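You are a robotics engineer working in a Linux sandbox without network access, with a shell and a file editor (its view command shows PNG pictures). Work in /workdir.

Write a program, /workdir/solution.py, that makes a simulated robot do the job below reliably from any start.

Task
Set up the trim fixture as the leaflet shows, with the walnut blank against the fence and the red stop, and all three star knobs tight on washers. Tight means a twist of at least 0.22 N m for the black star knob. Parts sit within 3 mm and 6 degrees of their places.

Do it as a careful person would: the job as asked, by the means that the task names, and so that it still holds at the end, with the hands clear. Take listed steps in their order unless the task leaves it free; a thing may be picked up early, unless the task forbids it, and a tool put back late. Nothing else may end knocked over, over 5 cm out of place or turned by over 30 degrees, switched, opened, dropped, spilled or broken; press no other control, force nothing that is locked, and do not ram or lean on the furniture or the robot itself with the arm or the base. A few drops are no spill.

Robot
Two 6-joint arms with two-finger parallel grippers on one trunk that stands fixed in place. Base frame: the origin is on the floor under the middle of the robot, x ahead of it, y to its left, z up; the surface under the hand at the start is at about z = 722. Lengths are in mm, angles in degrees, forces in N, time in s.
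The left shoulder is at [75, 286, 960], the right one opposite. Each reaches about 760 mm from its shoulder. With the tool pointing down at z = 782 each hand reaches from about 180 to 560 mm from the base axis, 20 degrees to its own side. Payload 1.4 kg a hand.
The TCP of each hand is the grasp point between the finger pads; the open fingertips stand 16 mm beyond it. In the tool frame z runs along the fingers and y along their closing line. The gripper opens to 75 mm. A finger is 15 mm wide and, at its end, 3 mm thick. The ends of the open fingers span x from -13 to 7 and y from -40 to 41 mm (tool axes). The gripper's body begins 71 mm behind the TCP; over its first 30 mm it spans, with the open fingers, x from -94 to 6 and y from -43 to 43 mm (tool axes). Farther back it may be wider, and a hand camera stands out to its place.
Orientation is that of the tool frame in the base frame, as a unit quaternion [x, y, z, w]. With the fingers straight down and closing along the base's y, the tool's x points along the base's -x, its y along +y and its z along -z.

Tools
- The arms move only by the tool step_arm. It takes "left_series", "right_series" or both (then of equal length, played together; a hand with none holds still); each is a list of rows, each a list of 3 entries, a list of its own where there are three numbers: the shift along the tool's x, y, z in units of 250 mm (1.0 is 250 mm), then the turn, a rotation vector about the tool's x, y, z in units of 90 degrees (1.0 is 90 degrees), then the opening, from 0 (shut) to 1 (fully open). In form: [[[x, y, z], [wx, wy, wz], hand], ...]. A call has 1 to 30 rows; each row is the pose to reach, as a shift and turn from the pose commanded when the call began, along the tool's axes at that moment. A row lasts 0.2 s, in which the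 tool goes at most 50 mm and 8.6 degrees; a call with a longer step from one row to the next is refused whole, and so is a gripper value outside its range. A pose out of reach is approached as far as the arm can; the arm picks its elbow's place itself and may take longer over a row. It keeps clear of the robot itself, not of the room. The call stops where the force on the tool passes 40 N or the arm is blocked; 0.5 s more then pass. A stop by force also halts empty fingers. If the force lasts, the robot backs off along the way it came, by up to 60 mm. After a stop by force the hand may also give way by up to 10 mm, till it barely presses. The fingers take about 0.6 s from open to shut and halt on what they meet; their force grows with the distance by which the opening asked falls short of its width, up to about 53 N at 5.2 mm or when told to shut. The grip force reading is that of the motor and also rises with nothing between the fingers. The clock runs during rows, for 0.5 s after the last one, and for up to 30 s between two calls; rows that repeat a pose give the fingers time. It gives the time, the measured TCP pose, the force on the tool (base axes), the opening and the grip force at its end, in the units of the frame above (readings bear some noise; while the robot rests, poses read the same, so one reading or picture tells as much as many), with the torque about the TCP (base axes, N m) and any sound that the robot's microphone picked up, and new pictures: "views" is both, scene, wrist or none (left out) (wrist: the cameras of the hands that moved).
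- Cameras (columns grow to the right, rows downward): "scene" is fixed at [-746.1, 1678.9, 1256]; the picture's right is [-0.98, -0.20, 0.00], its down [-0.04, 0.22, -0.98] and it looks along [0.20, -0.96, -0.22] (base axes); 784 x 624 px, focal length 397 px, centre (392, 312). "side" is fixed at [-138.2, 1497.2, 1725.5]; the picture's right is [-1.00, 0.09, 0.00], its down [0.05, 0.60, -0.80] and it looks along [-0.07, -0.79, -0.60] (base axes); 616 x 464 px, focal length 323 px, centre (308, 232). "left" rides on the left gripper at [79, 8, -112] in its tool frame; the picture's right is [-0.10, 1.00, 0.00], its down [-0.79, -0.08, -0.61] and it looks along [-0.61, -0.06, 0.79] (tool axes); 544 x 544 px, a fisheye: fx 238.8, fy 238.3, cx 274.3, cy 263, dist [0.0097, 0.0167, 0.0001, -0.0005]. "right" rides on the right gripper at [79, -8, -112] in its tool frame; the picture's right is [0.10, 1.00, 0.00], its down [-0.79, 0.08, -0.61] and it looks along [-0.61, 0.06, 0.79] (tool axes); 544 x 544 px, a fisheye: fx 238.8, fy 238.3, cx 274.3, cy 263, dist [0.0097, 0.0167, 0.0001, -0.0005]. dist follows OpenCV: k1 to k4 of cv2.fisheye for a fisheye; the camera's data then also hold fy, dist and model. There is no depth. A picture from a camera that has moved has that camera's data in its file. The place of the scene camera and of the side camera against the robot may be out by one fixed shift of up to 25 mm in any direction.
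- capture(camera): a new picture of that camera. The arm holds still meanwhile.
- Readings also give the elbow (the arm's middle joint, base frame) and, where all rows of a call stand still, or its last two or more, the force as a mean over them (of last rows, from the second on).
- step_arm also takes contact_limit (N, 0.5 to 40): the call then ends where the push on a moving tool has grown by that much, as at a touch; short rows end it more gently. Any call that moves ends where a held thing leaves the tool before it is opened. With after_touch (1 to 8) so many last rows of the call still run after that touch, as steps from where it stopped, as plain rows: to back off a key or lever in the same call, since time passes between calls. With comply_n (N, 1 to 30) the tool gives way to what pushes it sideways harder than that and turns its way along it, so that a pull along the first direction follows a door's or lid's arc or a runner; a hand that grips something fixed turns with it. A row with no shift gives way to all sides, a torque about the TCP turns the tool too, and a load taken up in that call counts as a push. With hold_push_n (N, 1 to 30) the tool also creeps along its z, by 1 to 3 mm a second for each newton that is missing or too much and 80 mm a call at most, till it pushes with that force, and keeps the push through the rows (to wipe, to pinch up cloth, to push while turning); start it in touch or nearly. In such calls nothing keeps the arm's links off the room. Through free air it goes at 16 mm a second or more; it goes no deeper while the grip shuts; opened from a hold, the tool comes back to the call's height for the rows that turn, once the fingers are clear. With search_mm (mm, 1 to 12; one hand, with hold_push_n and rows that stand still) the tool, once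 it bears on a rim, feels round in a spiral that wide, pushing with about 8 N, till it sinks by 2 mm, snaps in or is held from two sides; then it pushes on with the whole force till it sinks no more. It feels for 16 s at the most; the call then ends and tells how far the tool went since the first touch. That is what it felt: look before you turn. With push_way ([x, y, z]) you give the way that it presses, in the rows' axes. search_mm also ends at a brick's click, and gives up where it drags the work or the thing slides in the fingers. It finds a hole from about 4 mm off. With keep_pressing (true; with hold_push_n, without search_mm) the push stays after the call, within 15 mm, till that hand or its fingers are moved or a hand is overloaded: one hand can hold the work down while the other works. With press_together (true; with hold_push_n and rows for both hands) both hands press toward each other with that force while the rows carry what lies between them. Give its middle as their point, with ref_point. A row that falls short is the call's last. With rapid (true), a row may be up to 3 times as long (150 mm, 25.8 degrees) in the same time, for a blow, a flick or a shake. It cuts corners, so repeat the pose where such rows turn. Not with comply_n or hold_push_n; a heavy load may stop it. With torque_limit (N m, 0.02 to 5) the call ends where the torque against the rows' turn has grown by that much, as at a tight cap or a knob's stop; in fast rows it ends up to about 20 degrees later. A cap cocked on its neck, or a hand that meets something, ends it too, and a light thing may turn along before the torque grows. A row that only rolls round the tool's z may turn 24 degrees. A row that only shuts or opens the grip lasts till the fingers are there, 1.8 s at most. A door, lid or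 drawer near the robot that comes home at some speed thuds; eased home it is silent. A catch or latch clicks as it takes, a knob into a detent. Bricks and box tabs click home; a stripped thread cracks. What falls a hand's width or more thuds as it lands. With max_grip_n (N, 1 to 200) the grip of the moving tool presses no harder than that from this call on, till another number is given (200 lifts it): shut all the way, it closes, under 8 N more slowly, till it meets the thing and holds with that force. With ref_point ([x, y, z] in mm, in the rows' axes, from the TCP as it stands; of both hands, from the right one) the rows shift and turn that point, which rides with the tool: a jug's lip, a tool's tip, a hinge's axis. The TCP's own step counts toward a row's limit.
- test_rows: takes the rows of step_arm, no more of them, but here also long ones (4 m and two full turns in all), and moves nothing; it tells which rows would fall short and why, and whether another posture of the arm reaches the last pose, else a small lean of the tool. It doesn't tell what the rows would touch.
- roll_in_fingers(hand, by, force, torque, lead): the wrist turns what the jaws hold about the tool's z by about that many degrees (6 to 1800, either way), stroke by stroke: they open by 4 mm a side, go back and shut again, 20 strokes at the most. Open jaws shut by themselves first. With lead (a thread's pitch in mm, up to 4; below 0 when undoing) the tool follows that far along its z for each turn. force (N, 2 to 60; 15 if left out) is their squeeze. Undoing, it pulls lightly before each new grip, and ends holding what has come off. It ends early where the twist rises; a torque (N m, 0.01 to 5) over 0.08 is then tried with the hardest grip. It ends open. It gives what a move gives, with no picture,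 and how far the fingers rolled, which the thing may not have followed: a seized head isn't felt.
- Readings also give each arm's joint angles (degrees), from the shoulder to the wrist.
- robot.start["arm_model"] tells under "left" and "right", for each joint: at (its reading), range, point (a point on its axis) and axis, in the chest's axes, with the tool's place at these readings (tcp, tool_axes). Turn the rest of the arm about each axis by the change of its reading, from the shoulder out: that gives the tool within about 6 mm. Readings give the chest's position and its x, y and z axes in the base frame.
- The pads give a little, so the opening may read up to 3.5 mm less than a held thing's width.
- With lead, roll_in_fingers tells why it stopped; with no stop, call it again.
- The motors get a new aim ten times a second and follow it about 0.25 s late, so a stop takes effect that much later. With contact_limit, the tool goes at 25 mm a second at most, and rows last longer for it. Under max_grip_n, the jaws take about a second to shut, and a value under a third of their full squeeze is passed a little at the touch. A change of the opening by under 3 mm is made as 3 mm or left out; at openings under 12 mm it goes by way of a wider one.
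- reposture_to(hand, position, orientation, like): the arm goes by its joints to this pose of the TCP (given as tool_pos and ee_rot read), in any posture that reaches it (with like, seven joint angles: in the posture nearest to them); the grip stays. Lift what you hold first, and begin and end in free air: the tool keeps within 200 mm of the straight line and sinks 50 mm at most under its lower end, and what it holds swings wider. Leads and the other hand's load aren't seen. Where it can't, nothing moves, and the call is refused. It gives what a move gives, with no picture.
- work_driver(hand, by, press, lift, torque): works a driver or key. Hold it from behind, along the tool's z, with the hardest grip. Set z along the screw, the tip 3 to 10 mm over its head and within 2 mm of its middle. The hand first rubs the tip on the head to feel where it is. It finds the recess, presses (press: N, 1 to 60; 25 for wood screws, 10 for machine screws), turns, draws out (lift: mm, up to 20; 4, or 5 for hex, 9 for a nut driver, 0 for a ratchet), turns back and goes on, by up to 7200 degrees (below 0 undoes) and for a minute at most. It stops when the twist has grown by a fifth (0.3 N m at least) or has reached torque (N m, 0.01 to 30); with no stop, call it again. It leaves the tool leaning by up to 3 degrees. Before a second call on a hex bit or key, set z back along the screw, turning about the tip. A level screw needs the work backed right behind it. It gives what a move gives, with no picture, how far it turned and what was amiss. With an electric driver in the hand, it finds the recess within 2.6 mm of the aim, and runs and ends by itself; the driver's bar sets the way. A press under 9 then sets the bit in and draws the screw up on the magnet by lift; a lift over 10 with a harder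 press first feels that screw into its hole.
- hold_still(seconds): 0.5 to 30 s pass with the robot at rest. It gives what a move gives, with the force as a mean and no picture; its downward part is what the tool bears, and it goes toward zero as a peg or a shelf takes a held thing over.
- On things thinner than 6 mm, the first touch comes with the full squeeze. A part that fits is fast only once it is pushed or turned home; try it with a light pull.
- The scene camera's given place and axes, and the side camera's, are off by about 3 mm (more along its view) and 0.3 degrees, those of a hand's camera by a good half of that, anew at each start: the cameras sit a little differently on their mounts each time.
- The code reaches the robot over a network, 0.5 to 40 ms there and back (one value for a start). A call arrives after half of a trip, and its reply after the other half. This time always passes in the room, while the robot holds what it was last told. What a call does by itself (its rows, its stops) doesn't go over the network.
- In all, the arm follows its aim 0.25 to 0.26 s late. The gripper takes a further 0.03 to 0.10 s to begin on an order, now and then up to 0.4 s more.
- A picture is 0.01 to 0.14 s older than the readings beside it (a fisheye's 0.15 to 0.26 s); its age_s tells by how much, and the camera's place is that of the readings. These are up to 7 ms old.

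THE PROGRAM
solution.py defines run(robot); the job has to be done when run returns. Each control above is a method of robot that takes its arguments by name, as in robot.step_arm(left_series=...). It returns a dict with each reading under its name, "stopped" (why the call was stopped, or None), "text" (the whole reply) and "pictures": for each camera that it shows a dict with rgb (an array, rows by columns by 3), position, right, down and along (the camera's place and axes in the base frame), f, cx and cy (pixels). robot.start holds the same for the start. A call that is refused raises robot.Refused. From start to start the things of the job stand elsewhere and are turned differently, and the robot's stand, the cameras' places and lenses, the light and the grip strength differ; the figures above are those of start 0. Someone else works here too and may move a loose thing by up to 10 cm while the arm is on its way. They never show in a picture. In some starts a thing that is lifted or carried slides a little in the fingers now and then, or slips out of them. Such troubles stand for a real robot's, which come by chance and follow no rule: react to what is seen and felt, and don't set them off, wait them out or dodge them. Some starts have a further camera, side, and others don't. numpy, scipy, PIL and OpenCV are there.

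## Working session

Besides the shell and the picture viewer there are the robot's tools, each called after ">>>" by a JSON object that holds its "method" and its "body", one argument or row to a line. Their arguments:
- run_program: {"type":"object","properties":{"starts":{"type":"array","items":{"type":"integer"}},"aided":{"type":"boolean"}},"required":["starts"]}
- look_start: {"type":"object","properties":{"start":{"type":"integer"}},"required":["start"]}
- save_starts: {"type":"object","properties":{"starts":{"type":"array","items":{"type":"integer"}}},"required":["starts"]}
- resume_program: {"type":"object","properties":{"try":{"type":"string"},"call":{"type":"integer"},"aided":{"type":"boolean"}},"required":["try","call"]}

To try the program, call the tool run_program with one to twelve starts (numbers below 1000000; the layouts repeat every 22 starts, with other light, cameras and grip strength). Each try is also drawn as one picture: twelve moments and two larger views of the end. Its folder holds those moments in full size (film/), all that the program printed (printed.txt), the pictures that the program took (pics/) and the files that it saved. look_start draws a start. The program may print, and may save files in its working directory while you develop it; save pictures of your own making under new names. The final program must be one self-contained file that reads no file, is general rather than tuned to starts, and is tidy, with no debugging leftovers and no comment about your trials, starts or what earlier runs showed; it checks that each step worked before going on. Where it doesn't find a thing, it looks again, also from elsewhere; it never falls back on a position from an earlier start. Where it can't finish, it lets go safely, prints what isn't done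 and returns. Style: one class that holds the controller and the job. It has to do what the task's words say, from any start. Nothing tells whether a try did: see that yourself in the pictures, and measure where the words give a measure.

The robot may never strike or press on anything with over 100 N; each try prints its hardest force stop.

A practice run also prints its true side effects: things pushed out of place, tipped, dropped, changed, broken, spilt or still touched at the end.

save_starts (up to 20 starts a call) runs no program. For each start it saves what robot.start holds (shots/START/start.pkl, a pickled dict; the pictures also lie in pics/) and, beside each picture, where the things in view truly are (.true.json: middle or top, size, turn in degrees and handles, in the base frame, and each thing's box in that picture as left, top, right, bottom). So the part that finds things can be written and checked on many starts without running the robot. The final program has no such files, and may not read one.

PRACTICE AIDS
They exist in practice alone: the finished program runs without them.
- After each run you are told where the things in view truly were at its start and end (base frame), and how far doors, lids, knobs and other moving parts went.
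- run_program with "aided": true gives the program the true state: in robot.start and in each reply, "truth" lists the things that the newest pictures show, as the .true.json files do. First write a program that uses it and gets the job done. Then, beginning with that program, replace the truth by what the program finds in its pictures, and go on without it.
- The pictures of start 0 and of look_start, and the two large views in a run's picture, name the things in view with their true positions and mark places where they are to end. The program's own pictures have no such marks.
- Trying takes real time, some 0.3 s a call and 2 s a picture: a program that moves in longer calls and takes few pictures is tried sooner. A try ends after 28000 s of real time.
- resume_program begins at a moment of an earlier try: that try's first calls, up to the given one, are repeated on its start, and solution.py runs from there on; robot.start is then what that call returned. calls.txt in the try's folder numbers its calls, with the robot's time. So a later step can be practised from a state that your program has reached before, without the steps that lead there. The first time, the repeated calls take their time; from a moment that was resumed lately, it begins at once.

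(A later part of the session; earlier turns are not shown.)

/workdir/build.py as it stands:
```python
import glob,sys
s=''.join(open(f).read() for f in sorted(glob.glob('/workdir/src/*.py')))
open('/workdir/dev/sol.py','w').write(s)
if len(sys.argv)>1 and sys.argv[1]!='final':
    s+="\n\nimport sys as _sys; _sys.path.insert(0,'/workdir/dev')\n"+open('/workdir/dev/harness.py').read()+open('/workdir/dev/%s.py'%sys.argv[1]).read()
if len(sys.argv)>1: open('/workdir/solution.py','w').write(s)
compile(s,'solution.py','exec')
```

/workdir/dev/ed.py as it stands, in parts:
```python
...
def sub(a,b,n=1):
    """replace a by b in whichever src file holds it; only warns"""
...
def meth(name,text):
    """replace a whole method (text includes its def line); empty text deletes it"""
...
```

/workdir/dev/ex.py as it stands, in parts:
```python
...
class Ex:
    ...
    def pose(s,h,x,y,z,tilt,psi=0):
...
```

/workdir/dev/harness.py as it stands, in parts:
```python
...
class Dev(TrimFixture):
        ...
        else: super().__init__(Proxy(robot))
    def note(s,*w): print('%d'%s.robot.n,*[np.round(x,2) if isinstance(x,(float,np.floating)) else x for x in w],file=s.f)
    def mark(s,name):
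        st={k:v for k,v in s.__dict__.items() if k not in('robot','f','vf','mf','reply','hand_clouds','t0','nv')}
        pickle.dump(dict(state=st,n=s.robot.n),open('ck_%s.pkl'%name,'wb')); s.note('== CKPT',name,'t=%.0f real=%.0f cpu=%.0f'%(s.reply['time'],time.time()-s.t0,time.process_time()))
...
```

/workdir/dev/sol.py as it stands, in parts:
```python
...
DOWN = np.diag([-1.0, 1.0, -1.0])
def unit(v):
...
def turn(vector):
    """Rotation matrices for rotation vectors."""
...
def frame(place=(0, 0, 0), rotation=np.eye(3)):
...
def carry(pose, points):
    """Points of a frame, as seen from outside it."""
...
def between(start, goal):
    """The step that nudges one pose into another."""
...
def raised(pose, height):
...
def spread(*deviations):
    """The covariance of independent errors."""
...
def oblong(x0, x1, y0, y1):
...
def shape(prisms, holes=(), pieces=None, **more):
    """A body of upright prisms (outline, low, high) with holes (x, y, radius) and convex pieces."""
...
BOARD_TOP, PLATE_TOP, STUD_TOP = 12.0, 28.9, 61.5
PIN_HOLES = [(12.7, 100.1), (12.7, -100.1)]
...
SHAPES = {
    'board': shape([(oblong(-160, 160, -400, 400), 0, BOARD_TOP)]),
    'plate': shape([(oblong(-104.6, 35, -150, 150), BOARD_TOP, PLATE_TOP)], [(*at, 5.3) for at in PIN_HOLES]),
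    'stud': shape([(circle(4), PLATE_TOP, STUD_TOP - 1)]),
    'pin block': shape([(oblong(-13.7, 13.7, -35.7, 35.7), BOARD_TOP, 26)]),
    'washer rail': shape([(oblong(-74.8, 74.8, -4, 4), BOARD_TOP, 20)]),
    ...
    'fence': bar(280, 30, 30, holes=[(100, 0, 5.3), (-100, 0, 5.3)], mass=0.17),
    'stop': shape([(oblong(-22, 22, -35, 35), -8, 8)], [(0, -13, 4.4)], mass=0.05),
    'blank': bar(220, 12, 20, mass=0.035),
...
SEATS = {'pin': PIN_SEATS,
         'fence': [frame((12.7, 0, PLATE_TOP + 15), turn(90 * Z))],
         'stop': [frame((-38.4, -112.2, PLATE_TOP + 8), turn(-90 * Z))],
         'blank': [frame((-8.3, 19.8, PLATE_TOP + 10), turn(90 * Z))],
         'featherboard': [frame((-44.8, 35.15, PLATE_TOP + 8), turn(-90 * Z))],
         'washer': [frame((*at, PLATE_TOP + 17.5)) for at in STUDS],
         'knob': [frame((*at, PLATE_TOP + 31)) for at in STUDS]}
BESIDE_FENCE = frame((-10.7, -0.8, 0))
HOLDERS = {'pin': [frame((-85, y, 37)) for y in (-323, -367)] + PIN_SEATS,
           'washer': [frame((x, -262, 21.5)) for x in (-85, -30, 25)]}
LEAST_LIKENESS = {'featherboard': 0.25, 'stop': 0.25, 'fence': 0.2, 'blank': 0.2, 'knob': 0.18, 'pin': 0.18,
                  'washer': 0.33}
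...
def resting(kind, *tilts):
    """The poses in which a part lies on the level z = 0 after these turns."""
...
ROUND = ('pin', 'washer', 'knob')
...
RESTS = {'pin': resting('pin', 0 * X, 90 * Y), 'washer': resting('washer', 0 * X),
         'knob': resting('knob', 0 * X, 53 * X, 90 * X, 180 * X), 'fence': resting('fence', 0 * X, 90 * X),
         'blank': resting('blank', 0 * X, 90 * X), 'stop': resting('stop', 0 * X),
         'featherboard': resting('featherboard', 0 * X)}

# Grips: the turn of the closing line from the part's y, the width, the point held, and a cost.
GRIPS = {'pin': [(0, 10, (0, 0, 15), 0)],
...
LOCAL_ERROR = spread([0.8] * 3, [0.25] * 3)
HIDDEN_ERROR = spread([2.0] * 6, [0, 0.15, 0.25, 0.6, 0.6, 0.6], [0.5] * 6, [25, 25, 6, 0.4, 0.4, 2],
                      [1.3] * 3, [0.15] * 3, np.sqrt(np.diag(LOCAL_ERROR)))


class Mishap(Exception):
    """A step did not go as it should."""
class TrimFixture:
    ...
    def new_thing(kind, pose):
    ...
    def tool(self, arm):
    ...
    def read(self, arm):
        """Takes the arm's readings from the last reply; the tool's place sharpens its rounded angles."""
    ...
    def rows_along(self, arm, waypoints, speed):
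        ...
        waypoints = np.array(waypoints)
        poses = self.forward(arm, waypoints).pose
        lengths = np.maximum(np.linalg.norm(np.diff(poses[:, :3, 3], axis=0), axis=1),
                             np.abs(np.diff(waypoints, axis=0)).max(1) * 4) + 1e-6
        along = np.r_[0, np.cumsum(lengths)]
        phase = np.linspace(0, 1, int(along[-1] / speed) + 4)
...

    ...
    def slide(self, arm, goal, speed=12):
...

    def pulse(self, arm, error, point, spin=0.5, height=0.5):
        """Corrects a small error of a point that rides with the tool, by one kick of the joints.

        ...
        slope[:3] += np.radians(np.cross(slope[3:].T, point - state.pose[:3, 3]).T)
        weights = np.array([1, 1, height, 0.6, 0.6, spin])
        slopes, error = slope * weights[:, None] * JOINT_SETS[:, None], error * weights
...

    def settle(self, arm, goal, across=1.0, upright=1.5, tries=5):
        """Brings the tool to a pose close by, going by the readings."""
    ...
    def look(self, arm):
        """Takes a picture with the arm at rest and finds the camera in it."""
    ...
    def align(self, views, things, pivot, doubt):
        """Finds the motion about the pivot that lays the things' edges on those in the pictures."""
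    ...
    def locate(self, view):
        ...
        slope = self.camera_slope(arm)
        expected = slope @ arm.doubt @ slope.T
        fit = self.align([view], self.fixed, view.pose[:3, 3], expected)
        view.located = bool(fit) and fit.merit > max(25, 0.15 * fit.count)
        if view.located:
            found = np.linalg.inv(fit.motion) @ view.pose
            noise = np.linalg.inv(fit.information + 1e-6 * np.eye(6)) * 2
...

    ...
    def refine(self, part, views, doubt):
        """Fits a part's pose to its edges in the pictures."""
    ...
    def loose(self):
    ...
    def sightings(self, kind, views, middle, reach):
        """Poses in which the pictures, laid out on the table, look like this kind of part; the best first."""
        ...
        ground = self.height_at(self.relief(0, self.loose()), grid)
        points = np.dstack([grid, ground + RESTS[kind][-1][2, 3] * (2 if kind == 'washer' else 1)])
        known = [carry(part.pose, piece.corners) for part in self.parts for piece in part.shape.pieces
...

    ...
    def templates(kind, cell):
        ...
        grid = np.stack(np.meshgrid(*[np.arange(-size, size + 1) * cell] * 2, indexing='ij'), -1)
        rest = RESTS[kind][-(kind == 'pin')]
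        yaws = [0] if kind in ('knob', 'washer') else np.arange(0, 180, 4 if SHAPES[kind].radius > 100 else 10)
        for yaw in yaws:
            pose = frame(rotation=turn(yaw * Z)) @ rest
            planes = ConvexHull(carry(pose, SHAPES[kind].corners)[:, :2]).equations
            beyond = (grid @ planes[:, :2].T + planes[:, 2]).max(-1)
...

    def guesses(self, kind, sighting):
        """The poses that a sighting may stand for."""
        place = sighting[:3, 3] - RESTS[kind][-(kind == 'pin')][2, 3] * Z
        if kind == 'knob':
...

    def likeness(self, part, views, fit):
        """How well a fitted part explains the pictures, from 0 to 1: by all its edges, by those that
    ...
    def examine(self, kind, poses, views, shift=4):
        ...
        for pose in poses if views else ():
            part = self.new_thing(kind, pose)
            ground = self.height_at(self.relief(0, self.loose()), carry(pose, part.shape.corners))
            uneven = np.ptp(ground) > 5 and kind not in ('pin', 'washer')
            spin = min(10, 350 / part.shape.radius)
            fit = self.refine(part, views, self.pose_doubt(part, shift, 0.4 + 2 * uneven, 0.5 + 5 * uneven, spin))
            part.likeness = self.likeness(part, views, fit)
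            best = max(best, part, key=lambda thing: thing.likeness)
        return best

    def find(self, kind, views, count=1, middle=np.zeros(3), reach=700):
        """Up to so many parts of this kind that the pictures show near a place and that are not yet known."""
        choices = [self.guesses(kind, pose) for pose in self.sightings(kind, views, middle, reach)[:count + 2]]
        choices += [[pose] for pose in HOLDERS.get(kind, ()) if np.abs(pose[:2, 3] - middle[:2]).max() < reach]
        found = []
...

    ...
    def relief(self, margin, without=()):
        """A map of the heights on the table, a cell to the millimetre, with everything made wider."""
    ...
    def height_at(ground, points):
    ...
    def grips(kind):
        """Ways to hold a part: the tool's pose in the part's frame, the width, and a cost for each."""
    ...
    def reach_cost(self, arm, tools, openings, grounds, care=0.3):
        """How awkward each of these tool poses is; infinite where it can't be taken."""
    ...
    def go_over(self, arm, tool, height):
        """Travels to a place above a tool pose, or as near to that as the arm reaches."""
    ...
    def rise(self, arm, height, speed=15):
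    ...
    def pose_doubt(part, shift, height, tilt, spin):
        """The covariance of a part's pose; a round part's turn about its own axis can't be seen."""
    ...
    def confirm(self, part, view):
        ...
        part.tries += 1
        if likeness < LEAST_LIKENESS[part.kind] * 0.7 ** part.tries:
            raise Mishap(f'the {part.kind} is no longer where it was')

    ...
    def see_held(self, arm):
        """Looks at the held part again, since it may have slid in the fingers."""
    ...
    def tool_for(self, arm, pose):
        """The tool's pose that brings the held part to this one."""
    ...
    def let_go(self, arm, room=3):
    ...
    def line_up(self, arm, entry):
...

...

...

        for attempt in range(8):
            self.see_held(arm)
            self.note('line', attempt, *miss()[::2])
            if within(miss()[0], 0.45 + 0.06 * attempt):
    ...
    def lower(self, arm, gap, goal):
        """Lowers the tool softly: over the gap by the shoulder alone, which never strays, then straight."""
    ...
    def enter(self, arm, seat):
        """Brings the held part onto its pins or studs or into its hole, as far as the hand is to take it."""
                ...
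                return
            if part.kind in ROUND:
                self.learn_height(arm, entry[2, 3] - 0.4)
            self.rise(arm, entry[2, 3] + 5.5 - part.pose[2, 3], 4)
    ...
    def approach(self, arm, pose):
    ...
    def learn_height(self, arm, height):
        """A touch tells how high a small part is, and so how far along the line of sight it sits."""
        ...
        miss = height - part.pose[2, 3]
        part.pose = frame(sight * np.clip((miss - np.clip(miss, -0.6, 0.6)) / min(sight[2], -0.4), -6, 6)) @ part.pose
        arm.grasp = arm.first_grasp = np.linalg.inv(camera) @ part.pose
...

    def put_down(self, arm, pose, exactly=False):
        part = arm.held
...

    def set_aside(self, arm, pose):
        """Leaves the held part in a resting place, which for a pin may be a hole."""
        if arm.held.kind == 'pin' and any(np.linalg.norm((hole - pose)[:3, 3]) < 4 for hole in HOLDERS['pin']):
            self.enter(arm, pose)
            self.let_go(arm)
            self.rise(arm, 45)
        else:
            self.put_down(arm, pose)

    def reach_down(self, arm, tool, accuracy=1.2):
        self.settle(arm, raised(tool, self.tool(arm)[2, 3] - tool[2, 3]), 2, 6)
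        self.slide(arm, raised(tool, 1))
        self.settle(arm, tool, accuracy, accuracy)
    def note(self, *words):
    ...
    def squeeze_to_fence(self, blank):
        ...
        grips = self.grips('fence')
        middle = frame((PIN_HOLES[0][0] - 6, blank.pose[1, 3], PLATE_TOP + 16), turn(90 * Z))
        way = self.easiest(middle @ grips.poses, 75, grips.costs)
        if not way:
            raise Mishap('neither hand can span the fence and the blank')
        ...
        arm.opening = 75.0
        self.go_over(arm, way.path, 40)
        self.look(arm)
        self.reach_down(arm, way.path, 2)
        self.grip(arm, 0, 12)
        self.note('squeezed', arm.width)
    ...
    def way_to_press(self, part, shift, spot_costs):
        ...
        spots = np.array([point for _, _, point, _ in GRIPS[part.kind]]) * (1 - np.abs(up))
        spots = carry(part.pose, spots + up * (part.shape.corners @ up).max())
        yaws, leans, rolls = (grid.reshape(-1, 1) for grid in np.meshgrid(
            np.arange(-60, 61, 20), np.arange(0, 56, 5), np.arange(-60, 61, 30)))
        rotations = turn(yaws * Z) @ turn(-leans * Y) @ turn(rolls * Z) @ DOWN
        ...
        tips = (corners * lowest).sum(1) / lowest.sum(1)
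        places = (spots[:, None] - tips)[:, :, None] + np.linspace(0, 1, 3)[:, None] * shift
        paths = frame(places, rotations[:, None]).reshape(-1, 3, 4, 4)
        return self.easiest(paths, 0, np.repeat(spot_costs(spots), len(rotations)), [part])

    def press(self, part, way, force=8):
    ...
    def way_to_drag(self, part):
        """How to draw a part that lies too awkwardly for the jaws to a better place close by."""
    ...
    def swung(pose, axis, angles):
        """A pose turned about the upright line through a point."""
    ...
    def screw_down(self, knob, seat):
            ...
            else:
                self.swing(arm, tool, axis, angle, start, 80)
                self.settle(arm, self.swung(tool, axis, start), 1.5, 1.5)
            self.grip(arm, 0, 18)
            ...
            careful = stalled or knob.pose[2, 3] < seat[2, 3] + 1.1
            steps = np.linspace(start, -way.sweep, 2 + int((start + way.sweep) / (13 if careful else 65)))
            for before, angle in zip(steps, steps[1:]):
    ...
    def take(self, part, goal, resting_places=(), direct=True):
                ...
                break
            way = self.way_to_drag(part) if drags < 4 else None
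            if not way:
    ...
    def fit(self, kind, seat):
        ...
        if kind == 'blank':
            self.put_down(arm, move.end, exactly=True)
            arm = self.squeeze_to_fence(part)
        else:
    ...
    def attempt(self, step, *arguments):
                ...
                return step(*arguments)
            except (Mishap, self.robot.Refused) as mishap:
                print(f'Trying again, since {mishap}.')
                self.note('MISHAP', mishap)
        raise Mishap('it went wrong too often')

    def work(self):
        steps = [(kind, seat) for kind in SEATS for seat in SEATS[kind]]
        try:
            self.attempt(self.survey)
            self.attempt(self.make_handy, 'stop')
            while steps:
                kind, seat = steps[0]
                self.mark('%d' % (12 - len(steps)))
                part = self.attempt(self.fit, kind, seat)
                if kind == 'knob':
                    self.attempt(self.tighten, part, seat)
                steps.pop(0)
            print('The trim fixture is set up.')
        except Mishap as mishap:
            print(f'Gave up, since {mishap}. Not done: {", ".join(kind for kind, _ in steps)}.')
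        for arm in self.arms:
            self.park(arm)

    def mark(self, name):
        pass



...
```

```bash
cd /workdir; export OMP_NUM_THREADS=1 OPENBLAS_NUM_THREADS=1; cat > /tmp/e.py <<'E'
from ed import *
# head
sub("'stop': shape([(oblong(-22, 22, -35, 35), -8, 8)], [(0, -13, 4.4)], mass=0.05),",
    "'stop': shape([(oblong(-21.75, 21.75, -34.75, 34.75), -7.8, 7.8)], [(0, -13, 4.4)], mass=0.05),")
sub("'fence': [frame((12.7, 0, PLATE_TOP + 15)","'fence': [frame((12.7, 0.5, PLATE_TOP + 15)")
sub("'featherboard': [frame((-44.8, 35.15,","'featherboard': [frame((-45.1, 35.2,")
sub("BESIDE_FENCE = frame((-10.7, -0.8, 0))","BESIDE_FENCE = frame((-11, 9, 0))")
sub("""         'featherboard': resting('featherboard', 0 * X)}
""","""         'featherboard': resting('featherboard', 0 * X)}
USUAL_REST = {kind: rests[int(kind == 'pin')] for kind, rests in RESTS.items()}
""")
sub("ground + RESTS[kind][-1][2, 3] * (2 if","ground + USUAL_REST[kind][2, 3] * (2 if")
sub("""        rest = RESTS[kind][-(kind == 'pin')]
        yaws =""","""        yaws =""")
sub("pose = frame(rotation=turn(yaw * Z)) @ rest\n            planes","pose = frame(rotation=turn(yaw * Z)) @ USUAL_REST[kind]\n            planes")
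sub("place = sighting[:3, 3] - RESTS[kind][-(kind == 'pin')][2, 3] * Z","place = sighting[:3, 3] - USUAL_REST[kind][2, 3] * Z")
# finder
sub("""            uneven = np.ptp(ground) > 5 and kind not in ('pin', 'washer')
            spin = min(10, 350 / part.shape.radius)
            fit = self.refine(part, views, self.pose_doubt(part, shift, 0.4 + 2 * uneven, 0.5 + 5 * uneven, spin))
            part.likeness = self.likeness(part, views, fit)
            best = max(best, part, key=lambda thing: thing.likeness)
""","""            may_lean = pose[2, 2] > 0.9 if kind == 'pin' else np.ptp(ground) > 5 and kind != 'washer'
            for leaning in range(1 + may_lean):
                part = self.new_thing(kind, pose)
                spin = min(10, 350 / part.shape.radius)
                fit = self.refine(part, views, self.pose_doubt(part, shift, 0.4 + 2 * leaning, 0.5 + 5 * leaning, spin))
                part.likeness = self.likeness(part, views, fit) * 0.88 ** leaning
                best = max(best, part, key=lambda thing: thing.likeness)
""")
sub("""            part = self.new_thing(kind, pose)
            ground = self.height_at(self.relief(0, self.loose()), carry(pose, part.shape.corners))
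""","""            ground = self.height_at(self.relief(0, self.loose()), carry(pose, SHAPES[kind].corners))
""")
sub("""        choices = [self.guesses(kind, pose) for pose in self.sightings(kind, views, middle, reach)[:count + 2]]
""","""        if not views:
            return []
        choices = [self.guesses(kind, pose) for pose in self.sightings(kind, views, middle, reach)[:count + 2]]
""")
sub("if likeness < LEAST_LIKENESS[part.kind] * 0.7 ** part.tries:","if likeness < LEAST_LIKENESS[part.kind] * max(0.45, 0.85 ** part.tries):")
# motion
sub("""        lengths = np.maximum(np.linalg.norm(np.diff(poses[:, :3, 3], axis=0), axis=1),
                             np.abs(np.diff(waypoints, axis=0)).max(1) * 4) + 1e-6
""","""        shifts, turns = np.linalg.norm(between(poses[:-1], poses[1:]).reshape(-1, 2, 3), axis=2).T
        lengths = np.max([shifts, 3.6 * turns, 4 * np.abs(np.diff(waypoints, axis=0)).max(1)], 0) + 1e-6
""")
sub("def pulse(self, arm, error, point, spin=0.5, height=0.5):","def pulse(self, arm, error, point, spin=0.5, height=0.5, tilt=0.6):")
sub("weights = np.array([1, 1, height, 0.6, 0.6, spin])","weights = np.array([1, 1, height, tilt, tilt, spin])")
# entering
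sub("""        for attempt in range(8):
            shift = turn(attempt * 137 * Z) @ X * 0.55 * max(0, attempt - 1) ** 0.5
""","""        for attempt in range(9):
            shift = turn(attempt * 137 * Z) @ X * 0.9 * max(0, attempt - 1) ** 0.5
""")
sub("""            if part.kind in ROUND:
                self.learn_height(""","""            if part.shape.radius < 50:
                self.learn_height(""")
sub("np.clip(miss, -0.6, 0.6)","np.clip(miss, -0.5, 0.5)")
meth('put_down','''
    def put_down(self, arm, pose):
        part = arm.held
        self.approach(arm, pose)
        self.settle(arm, self.tool_for(arm, raised(pose, 6)), 1.5, 3)
        self.lower(arm, part.pose[2, 3] - pose[2, 3], self.tool_for(arm, raised(pose, -3)))
        self.see_held(arm)
        self.note('put', between(pose, part.pose), arm.force)
        self.let_go(arm)
        part.pose = frame((*part.pose[:2, 3], pose[2, 3]), turn(between(pose, part.pose)[5] * Z) @ pose[:3, :3])
        self.rise(arm, 45)
''')
meth('easiest','''
    def easiest(self, paths, opening, costs=0.0, without=(), spare=0):
        """The arm and the one of these paths of tool poses that go together best, if any do."""
        grounds = [self.relief(margin + spare // 2, without) + spare for margin in (2, 6)]
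        worst = np.zeros((2, len(paths)))
        for arm, cost in zip(self.arms, worst):
            for tools in np.swapaxes(paths, 0, 1):
                left = np.isfinite(cost)
                cost[left] = np.maximum(cost[left], self.reach_cost(arm, tools[left], np.full(left.sum(), opening), grounds))
        arm, path = np.unravel_index((worst + costs).argmin(), worst.shape)
        cost = (worst + costs)[arm, path]
        return Record(arm=self.arms[arm], path=paths[path], cost=cost) if np.isfinite(cost) else None

    def push_to_stop(self, blank):
        """Nudges the blank by its free end, with the side of the shut fingers, until it meets the stop."""
        stop = next(part for part in self.parts if part.kind == 'stop')
        face = stop.pose[:3, 0] * np.sign(stop.pose[1, 0])
        meeting = stop.pose[1, 3] + (22 - (blank.pose - stop.pose)[0, 3] * face[0]) / face[1]
        tail = blank.pose[:3, 3] + 110 * blank.pose[:3, 0] * np.sign(blank.pose[1, 0])
        goal = min(meeting, SEATS['blank'][0][1, 3] - 110) + 220
        rotations = turn(-np.arange(0, 46, 5)[:, None] * Y) @ DOWN
        tips = np.array([(tail[0] - 2, y, PLATE_TOP + 10) for y in (tail[1] + 11, goal)])
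        way = self.easiest(frame(tips - 16 * rotations[:, None, :, 2], rotations[:, None]), 0, without=[blank])
        if not way:
            raise Mishap('neither hand can push the blank')
        arm = way.arm
        arm.opening = 0.0
        self.go_over(arm, way.path[0], 35)
        self.refine(blank, [self.look(arm)], self.pose_doubt(blank, 1.5, 0.3, 0.3, 1))
        self.reach_down(arm, way.path[0], 1.5)
        if tail[1] > goal + 3:
            self.slide(arm, frame(4 * Y) @ frame((0, 4, 0)) @ way.path[1], 4)
        aim = tips[1] + 4.7 * Y
        for _ in range(6):
            for _ in range(8):
                tip = carry(self.tool(arm), 16 * Z)
                if tip[1] < aim[1] + 0.3:
                    break
                self.pulse(arm, np.r_[0, max(-2, aim[1] - tip[1]), np.zeros(4)], tip, 0.1, 0.3, 0.1)
            blank.pose = frame(min(0, tip[1] - 3.5 - tail[1]) * Y) @ blank.pose
            self.pulse(arm, np.r_[0, 5.5, np.zeros(4)], tip, 0.1, 0.3, 0.1)
            self.refine(blank, [self.look(arm)], self.pose_doubt(blank, 1.5, 0.3, 0.3, 1))
            tail = blank.pose[:3, 3] + 110 * blank.pose[:3, 0] * np.sign(blank.pose[1, 0])
            self.note('pushed', tip, aim[1], tail, goal)
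            if tail[1] < goal + 0.4:
                break
            aim[1] = tip[1] - np.clip(tail[1] - goal, 0.6, 2)
        self.rise(arm, 45)
''')
sub("self.slide(arm, frame(4 * Y) @ frame((0, 4, 0)) @ way.path[1], 4)","self.slide(arm, frame(8 * Y) @ way.path[1], 4)")
sub("""        middle = frame((PIN_HOLES[0][0] - 6, blank.pose[1, 3], PLATE_TOP + 16), turn(90 * Z))
        way = self.easiest(middle @ grips.poses, 75, grips.costs)
""","""        across = min(PIN_HOLES[0][0] - 6, blank.pose[0, 3] + 25)
        middle = frame((across, blank.pose[1, 3], PLATE_TOP + 16), turn(90 * Z))
        way = self.easiest(middle @ grips.poses[:, None], 75, grips.costs)
""")
sub("""        self.go_over(arm, way.path, 40)
        self.look(arm)
        self.reach_down(arm, way.path, 2)
""","""        self.go_over(arm, way.path[0], 40)
        self.look(arm)
        self.reach_down(arm, way.path[0], 2)
""")
sub("""        places = (spots[:, None] - tips)[:, :, None] + np.linspace(0, 1, 3)[:, None] * shift
        paths = frame(places, rotations[:, None]).reshape(-1, 3, 4, 4)
        return self.easiest(paths, 0, np.repeat(spot_costs(spots), len(rotations)), [part])
""","""        steps = np.linspace(0, 1, 2 + int(np.linalg.norm(shift) / 12))[:, None] * shift
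        paths = frame((spots[:, None] - tips)[:, :, None] + steps, rotations[:, None]).reshape(-1, len(steps), 4, 4)
        return self.easiest(paths, 0, np.repeat(spot_costs(spots), len(rotations)), [part], 7 * shift.any())
""")
sub("""        spots = carry(part.pose, spots + up * (part.shape.corners @ up).max())
""","""        spots = carry(part.pose, spots + up * (part.shape.corners @ up).max())
        spots -= unit(shift) * 7 * (part.kind in ('stop', 'featherboard'))
""")
sub("way = self.way_to_drag(part) if drags < 4 else None","way = self.way_to_drag(part) if drags < 4 and part.kind not in ('pin', 'washer') else None")
sub("""            self.put_down(arm, move.end, exactly=True)
""","""            self.put_down(arm, move.end)
            self.push_to_stop(part)
""")
# knobs
sub("self.swing(arm, tool, axis, angle, start, 80)\n                self.settle(arm, self.swung(tool, axis, start), 1.5, 1.5)",
    "self.swing(arm, tool, axis, angle, start, 50)\n                self.settle(arm, self.swung(tool, axis, start), 2, 2)")
sub("(13 if careful else 65)","(13 if careful else 125)")
E
PYTHONPATH=dev python3 /tmp/e.py; python3 build.py; cd dev; time python3 t30.py 2 9 17 20 4 12
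```

```text
2 stop NONE 3s > DRAG l c4.5 sh[-74, 74] tilt45 roll20 0s > l c12.1 st8 tilt 24/24 w70 s4.0 3s
   fb l c6.5 st1 tilt 20/20 w59 s1.1 0s
9 stop NONE 3s > DRAG r c4.9 sh[-67, 67] tilt50 roll22 0s > l c12.4 st11 tilt 29/29 w70 s4.8 3s
   fb l c10.0 st6 tilt 34/34 w59 s1.8 1s
17 stop NONE 3s > DRAG r c4.9 sh[-97, -40] tilt50 roll-22 0s > r c9.0 st8 tilt 24/24 w44 s2.1 3s
   fb l c4.4 st1 tilt 15/15 w59 s0.5 0s
20 stop r c15.8 st6 tilt 39/39 w70 s5.9 3s > DRAG r c1.6 sh[-105, 0] tilt40 roll0 1s > r c9.4 st11 tilt 9/9 w44 s1.8 3s
   fb NONE 1s > DRAG l c0.7 sh[-74, -74] tilt25 roll0 3s > l c3.6 st1 tilt 0/0 w59 s0.3 0s
4 stop NONE 3s > DRAG l c4.0 sh[-57, 57] tilt45 roll20 0s > l c12.3 st8 tilt 29/29 w70 s4.1 3s
   fb NONE 1s > DRAG l c1.1 sh[-97, -40] tilt35 roll0 1s > l c3.8 st1 tilt 0/0 w59 s0.5 0s
12 stop r c15.8 st6 tilt 40/39 w70 s5.8 3s > DRAG r c1.6 sh[-105, 0] tilt40 roll0 1s > r c9.0 st11 tilt 20/20 w44 s1.1 3s
   fb l c4.1 st1 tilt 0/0 w59 s0.8 0s
real	1m2.397s
user	1m0.707s
sys	0m0.780s
```

```bash
cd /workdir; python3 - <<'E'
import re,glob,numpy as np
for f in sorted(glob.glob('runs/021*/log.txt')):
    R=[(int(a),int(b),int(c)) for a,b,c in re.findall(r'^(\d+) +view \d+ . (\d+)/(\d+)',open(f).read(),re.M)]
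    R=np.array(R); q=R[:,1]/R[:,2]
    print(f[5:17],len(R),'ratio pct',np.percentile(q,[0,2,10,50,90]).round(2),'merit pct',np.percentile(R[:,1],[0,2,10,50]).round(), 'low at',R[q<.3,0][:12])
E
```

```text
021_start220 172 ratio pct [0.42 0.45 0.49 0.59 0.7 ] merit pct [ 59.  65.  92. 174.] low at []
021_start221 205 ratio pct [0.35 0.4  0.47 0.55 0.65] merit pct [ 66.  85. 136. 202.] low at []
021_start222 154 ratio pct [0.28 0.4  0.43 0.55 0.7 ] merit pct [ 28.  31.  50. 139.] low at [74]
021_start224 186 ratio pct [0.35 0.4  0.47 0.57 0.78] merit pct [ 45.  73. 110. 171.] low at []
021_start229 137 ratio pct [0.37 0.46 0.49 0.55 0.68] merit pct [ 57. 111. 132. 187.] low at []
021_start232 191 ratio pct [0.41 0.44 0.48 0.57 0.72] merit pct [ 56.  71. 109. 167.] low at []
021_start237 83 ratio pct [0.05 0.07 0.1  0.23 0.47] merit pct [10. 16. 24. 80.] low at [40 42 44 52 63 65 68 70 73 75 77 80]
021_start240 210 ratio pct [0.41 0.45 0.5  0.6  0.74] merit pct [ 36.  66. 108. 170.] low at []
```

```bash
cd /workdir; export OMP_NUM_THREADS=1 OPENBLAS_NUM_THREADS=1; cat > /tmp/e.py <<'E'
from ed import *
sub("""        expected = slope @ arm.doubt @ slope.T
        fit = self.align([view], self.fixed, view.pose[:3, 3], expected)
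        view.located = bool(fit) and fit.merit > max(25, 0.15 * fit.count)
        if view.located:
""","""        fit = self.align([view], self.fixed, view.pose[:3, 3], slope @ arm.doubt @ slope.T)
        if fit and fit.merit < 0.33 * fit.count:
            wider = arm.doubt + BOARD_SLIP
            second = self.align([view], self.fixed, view.pose[:3, 3], slope @ wider @ slope.T)
            if second and second.merit > 1.3 * fit.merit + 10:
                fit, arm.doubt = second, wider
        view.located = bool(fit) and fit.merit > max(25, 0.15 * fit.count)
        if view.located:
            expected = slope @ arm.doubt @ slope.T
""")
sub("""                      [1.3] * 3, [0.15] * 3, np.sqrt(np.diag(LOCAL_ERROR)))
""","""                      [1.3] * 3, [0.15] * 3, np.sqrt(np.diag(LOCAL_ERROR)))
BOARD_SLIP = spread([0] * 18, [15, 25, 0, 0, 0, 2.5], [0] * 12)
""")
meth('set_aside','''
    def set_aside(self, arm, pose):
        """Leaves the held part in a resting place, which for a pin may be a hole."""
        holes = [hole for hole in HOLDERS['pin'] if np.linalg.norm((hole - pose)[:3, 3]) < 8]
        if arm.held.kind == 'pin' and holes:
            upright = turn(np.degrees(np.cross(pose[:3, 2], Z)) * np.sign(pose[2, 2])) @ pose[:3, :3]
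            self.enter(arm, frame(holes[0][:3, 3], upright))
            self.let_go(arm)
            self.rise(arm, 45)
        else:
            self.put_down(arm, pose)
''')
meth('work','''
    def work(self):
        steps = [(kind, seat) for kind in SEATS for seat in SEATS[kind]]
        try:
            self.attempt(self.survey)
            self.attempt(self.make_handy, 'stop')
            while steps:
                kind, seat = steps[0]
                self.mark('%d' % (12 - len(steps)))
                part = self.attempt(self.fit, kind, seat)
                if kind == 'knob':
                    self.attempt(self.tighten, part, seat)
                steps.pop(0)
            print('The trim fixture is set up.')
        except Mishap as mishap:
            print(f'Gave up, since {mishap}. Not done: {", ".join(kind for kind, _ in steps)}.')
        for arm in self.arms:
            try:
                self.attempt(self.park, arm)
            except Mishap:
                print(f'The {arm.name} hand could not be taken clear.')
''')
sub("""            except (Mishap, self.robot.Refused) as mishap:
                print(f'Trying again, since {mishap}.')
                self.note('MISHAP', mishap)
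""","""            except (Mishap, self.robot.Refused, ValueError) as mishap:
                print(f'Trying again, since {mishap}.')
                self.note('MISHAP', mishap)
""")
E
PYTHONPATH=dev python3 /tmp/e.py
python3 - <<'E'
s=open('/workdir/dev/harness.py').read()
s=s.replace("""    def note(s,*w): print(""","""    def note(s,*w):
        if w[0]=='MISHAP' and not isinstance(w[1],Mishap): print(traceback.format_exc(),file=s.f)
        print(""")
open('/workdir/dev/harness.py','w').write(s)
E
python3 build.py e6; cd dev; time python3 t27.py 020_start121 020_start128 2>&1 | tail
```

```text
121 19s fe0.59 st0.54 fe0.56 bl0.55 kn0.43 kn0.40 kn0.40 pi0.37!e2,t1/0,y0 pi0.35!e3,t1/0,y0 wa0.60 wa0.44 MISS washer
     close 9s kn0.29 kn0.39 wa0.59 kn0.52 st0.67 bl0.54 fe0.61
128 17s fe0.59 st0.65 fe0.58 bl0.59 kn0.48 kn0.41 kn0.38 pi0.41 pi0.30!e1,t4/0,y0 wa0.63 wa0.47 wa0.38
     close 6s kn0.32 kn0.51 wa0.57 kn0.50 st0.68 bl0.52 fe0.48
real	0m51.395s
user	0m49.777s
sys	0m1.332s
```

```bash
cd /workdir; export OMP_NUM_THREADS=1 OPENBLAS_NUM_THREADS=1; cat > /tmp/e.py <<'E'
from ed import *
sub("self.likeness(part, views, fit) * 0.88 ** leaning","self.likeness(part, views, fit) * (0.7 if kind == 'pin' else 0.88) ** leaning")
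E
PYTHONPATH=dev python3 /tmp/e.py; python3 build.py e6; cd dev; (python3 t27.py 020_start121 020_start128 020_start122 2>&1 | grep -v close) & python3 t27.py 020_start118 020_start130 020_start117 2>&1 | grep -v close; wait
```

```text
121 19s fe0.59 st0.54 fe0.56 bl0.55 kn0.43 kn0.40 kn0.40 pi0.33 pi0.32 wa0.60 wa0.44 MISS washer
128 17s fe0.59 st0.65 fe0.58 bl0.59 kn0.48 kn0.41 kn0.38 pi0.41 pi0.28 wa0.63 wa0.47 wa0.38
122 18s fe0.50 st0.60 fe0.53 bl0.56 kn0.47 kn0.47 kn0.46 pi0.34 pi0.33 wa0.60 wa0.44 wa0.36
118 20s fe0.32!e7,t6/9,y0 st0.59 fe0.50 bl0.57 kn0.50 kn0.46 kn0.40 pi0.34 pi0.28!e3,t1/0,y0 wa0.62 wa0.42 wa0.34
130 18s fe0.56 st0.65 fe0.56 bl0.61 kn0.46 kn0.40 kn0.38 pi0.47 pi0.36 wa0.62 wa0.41 wa0.37
117 18s fe0.50 st0.70 fe0.50 bl0.53 kn0.51 kn0.49 kn0.38 pi0.47 pi0.36 wa0.57 wa0.48 wa0.38
```

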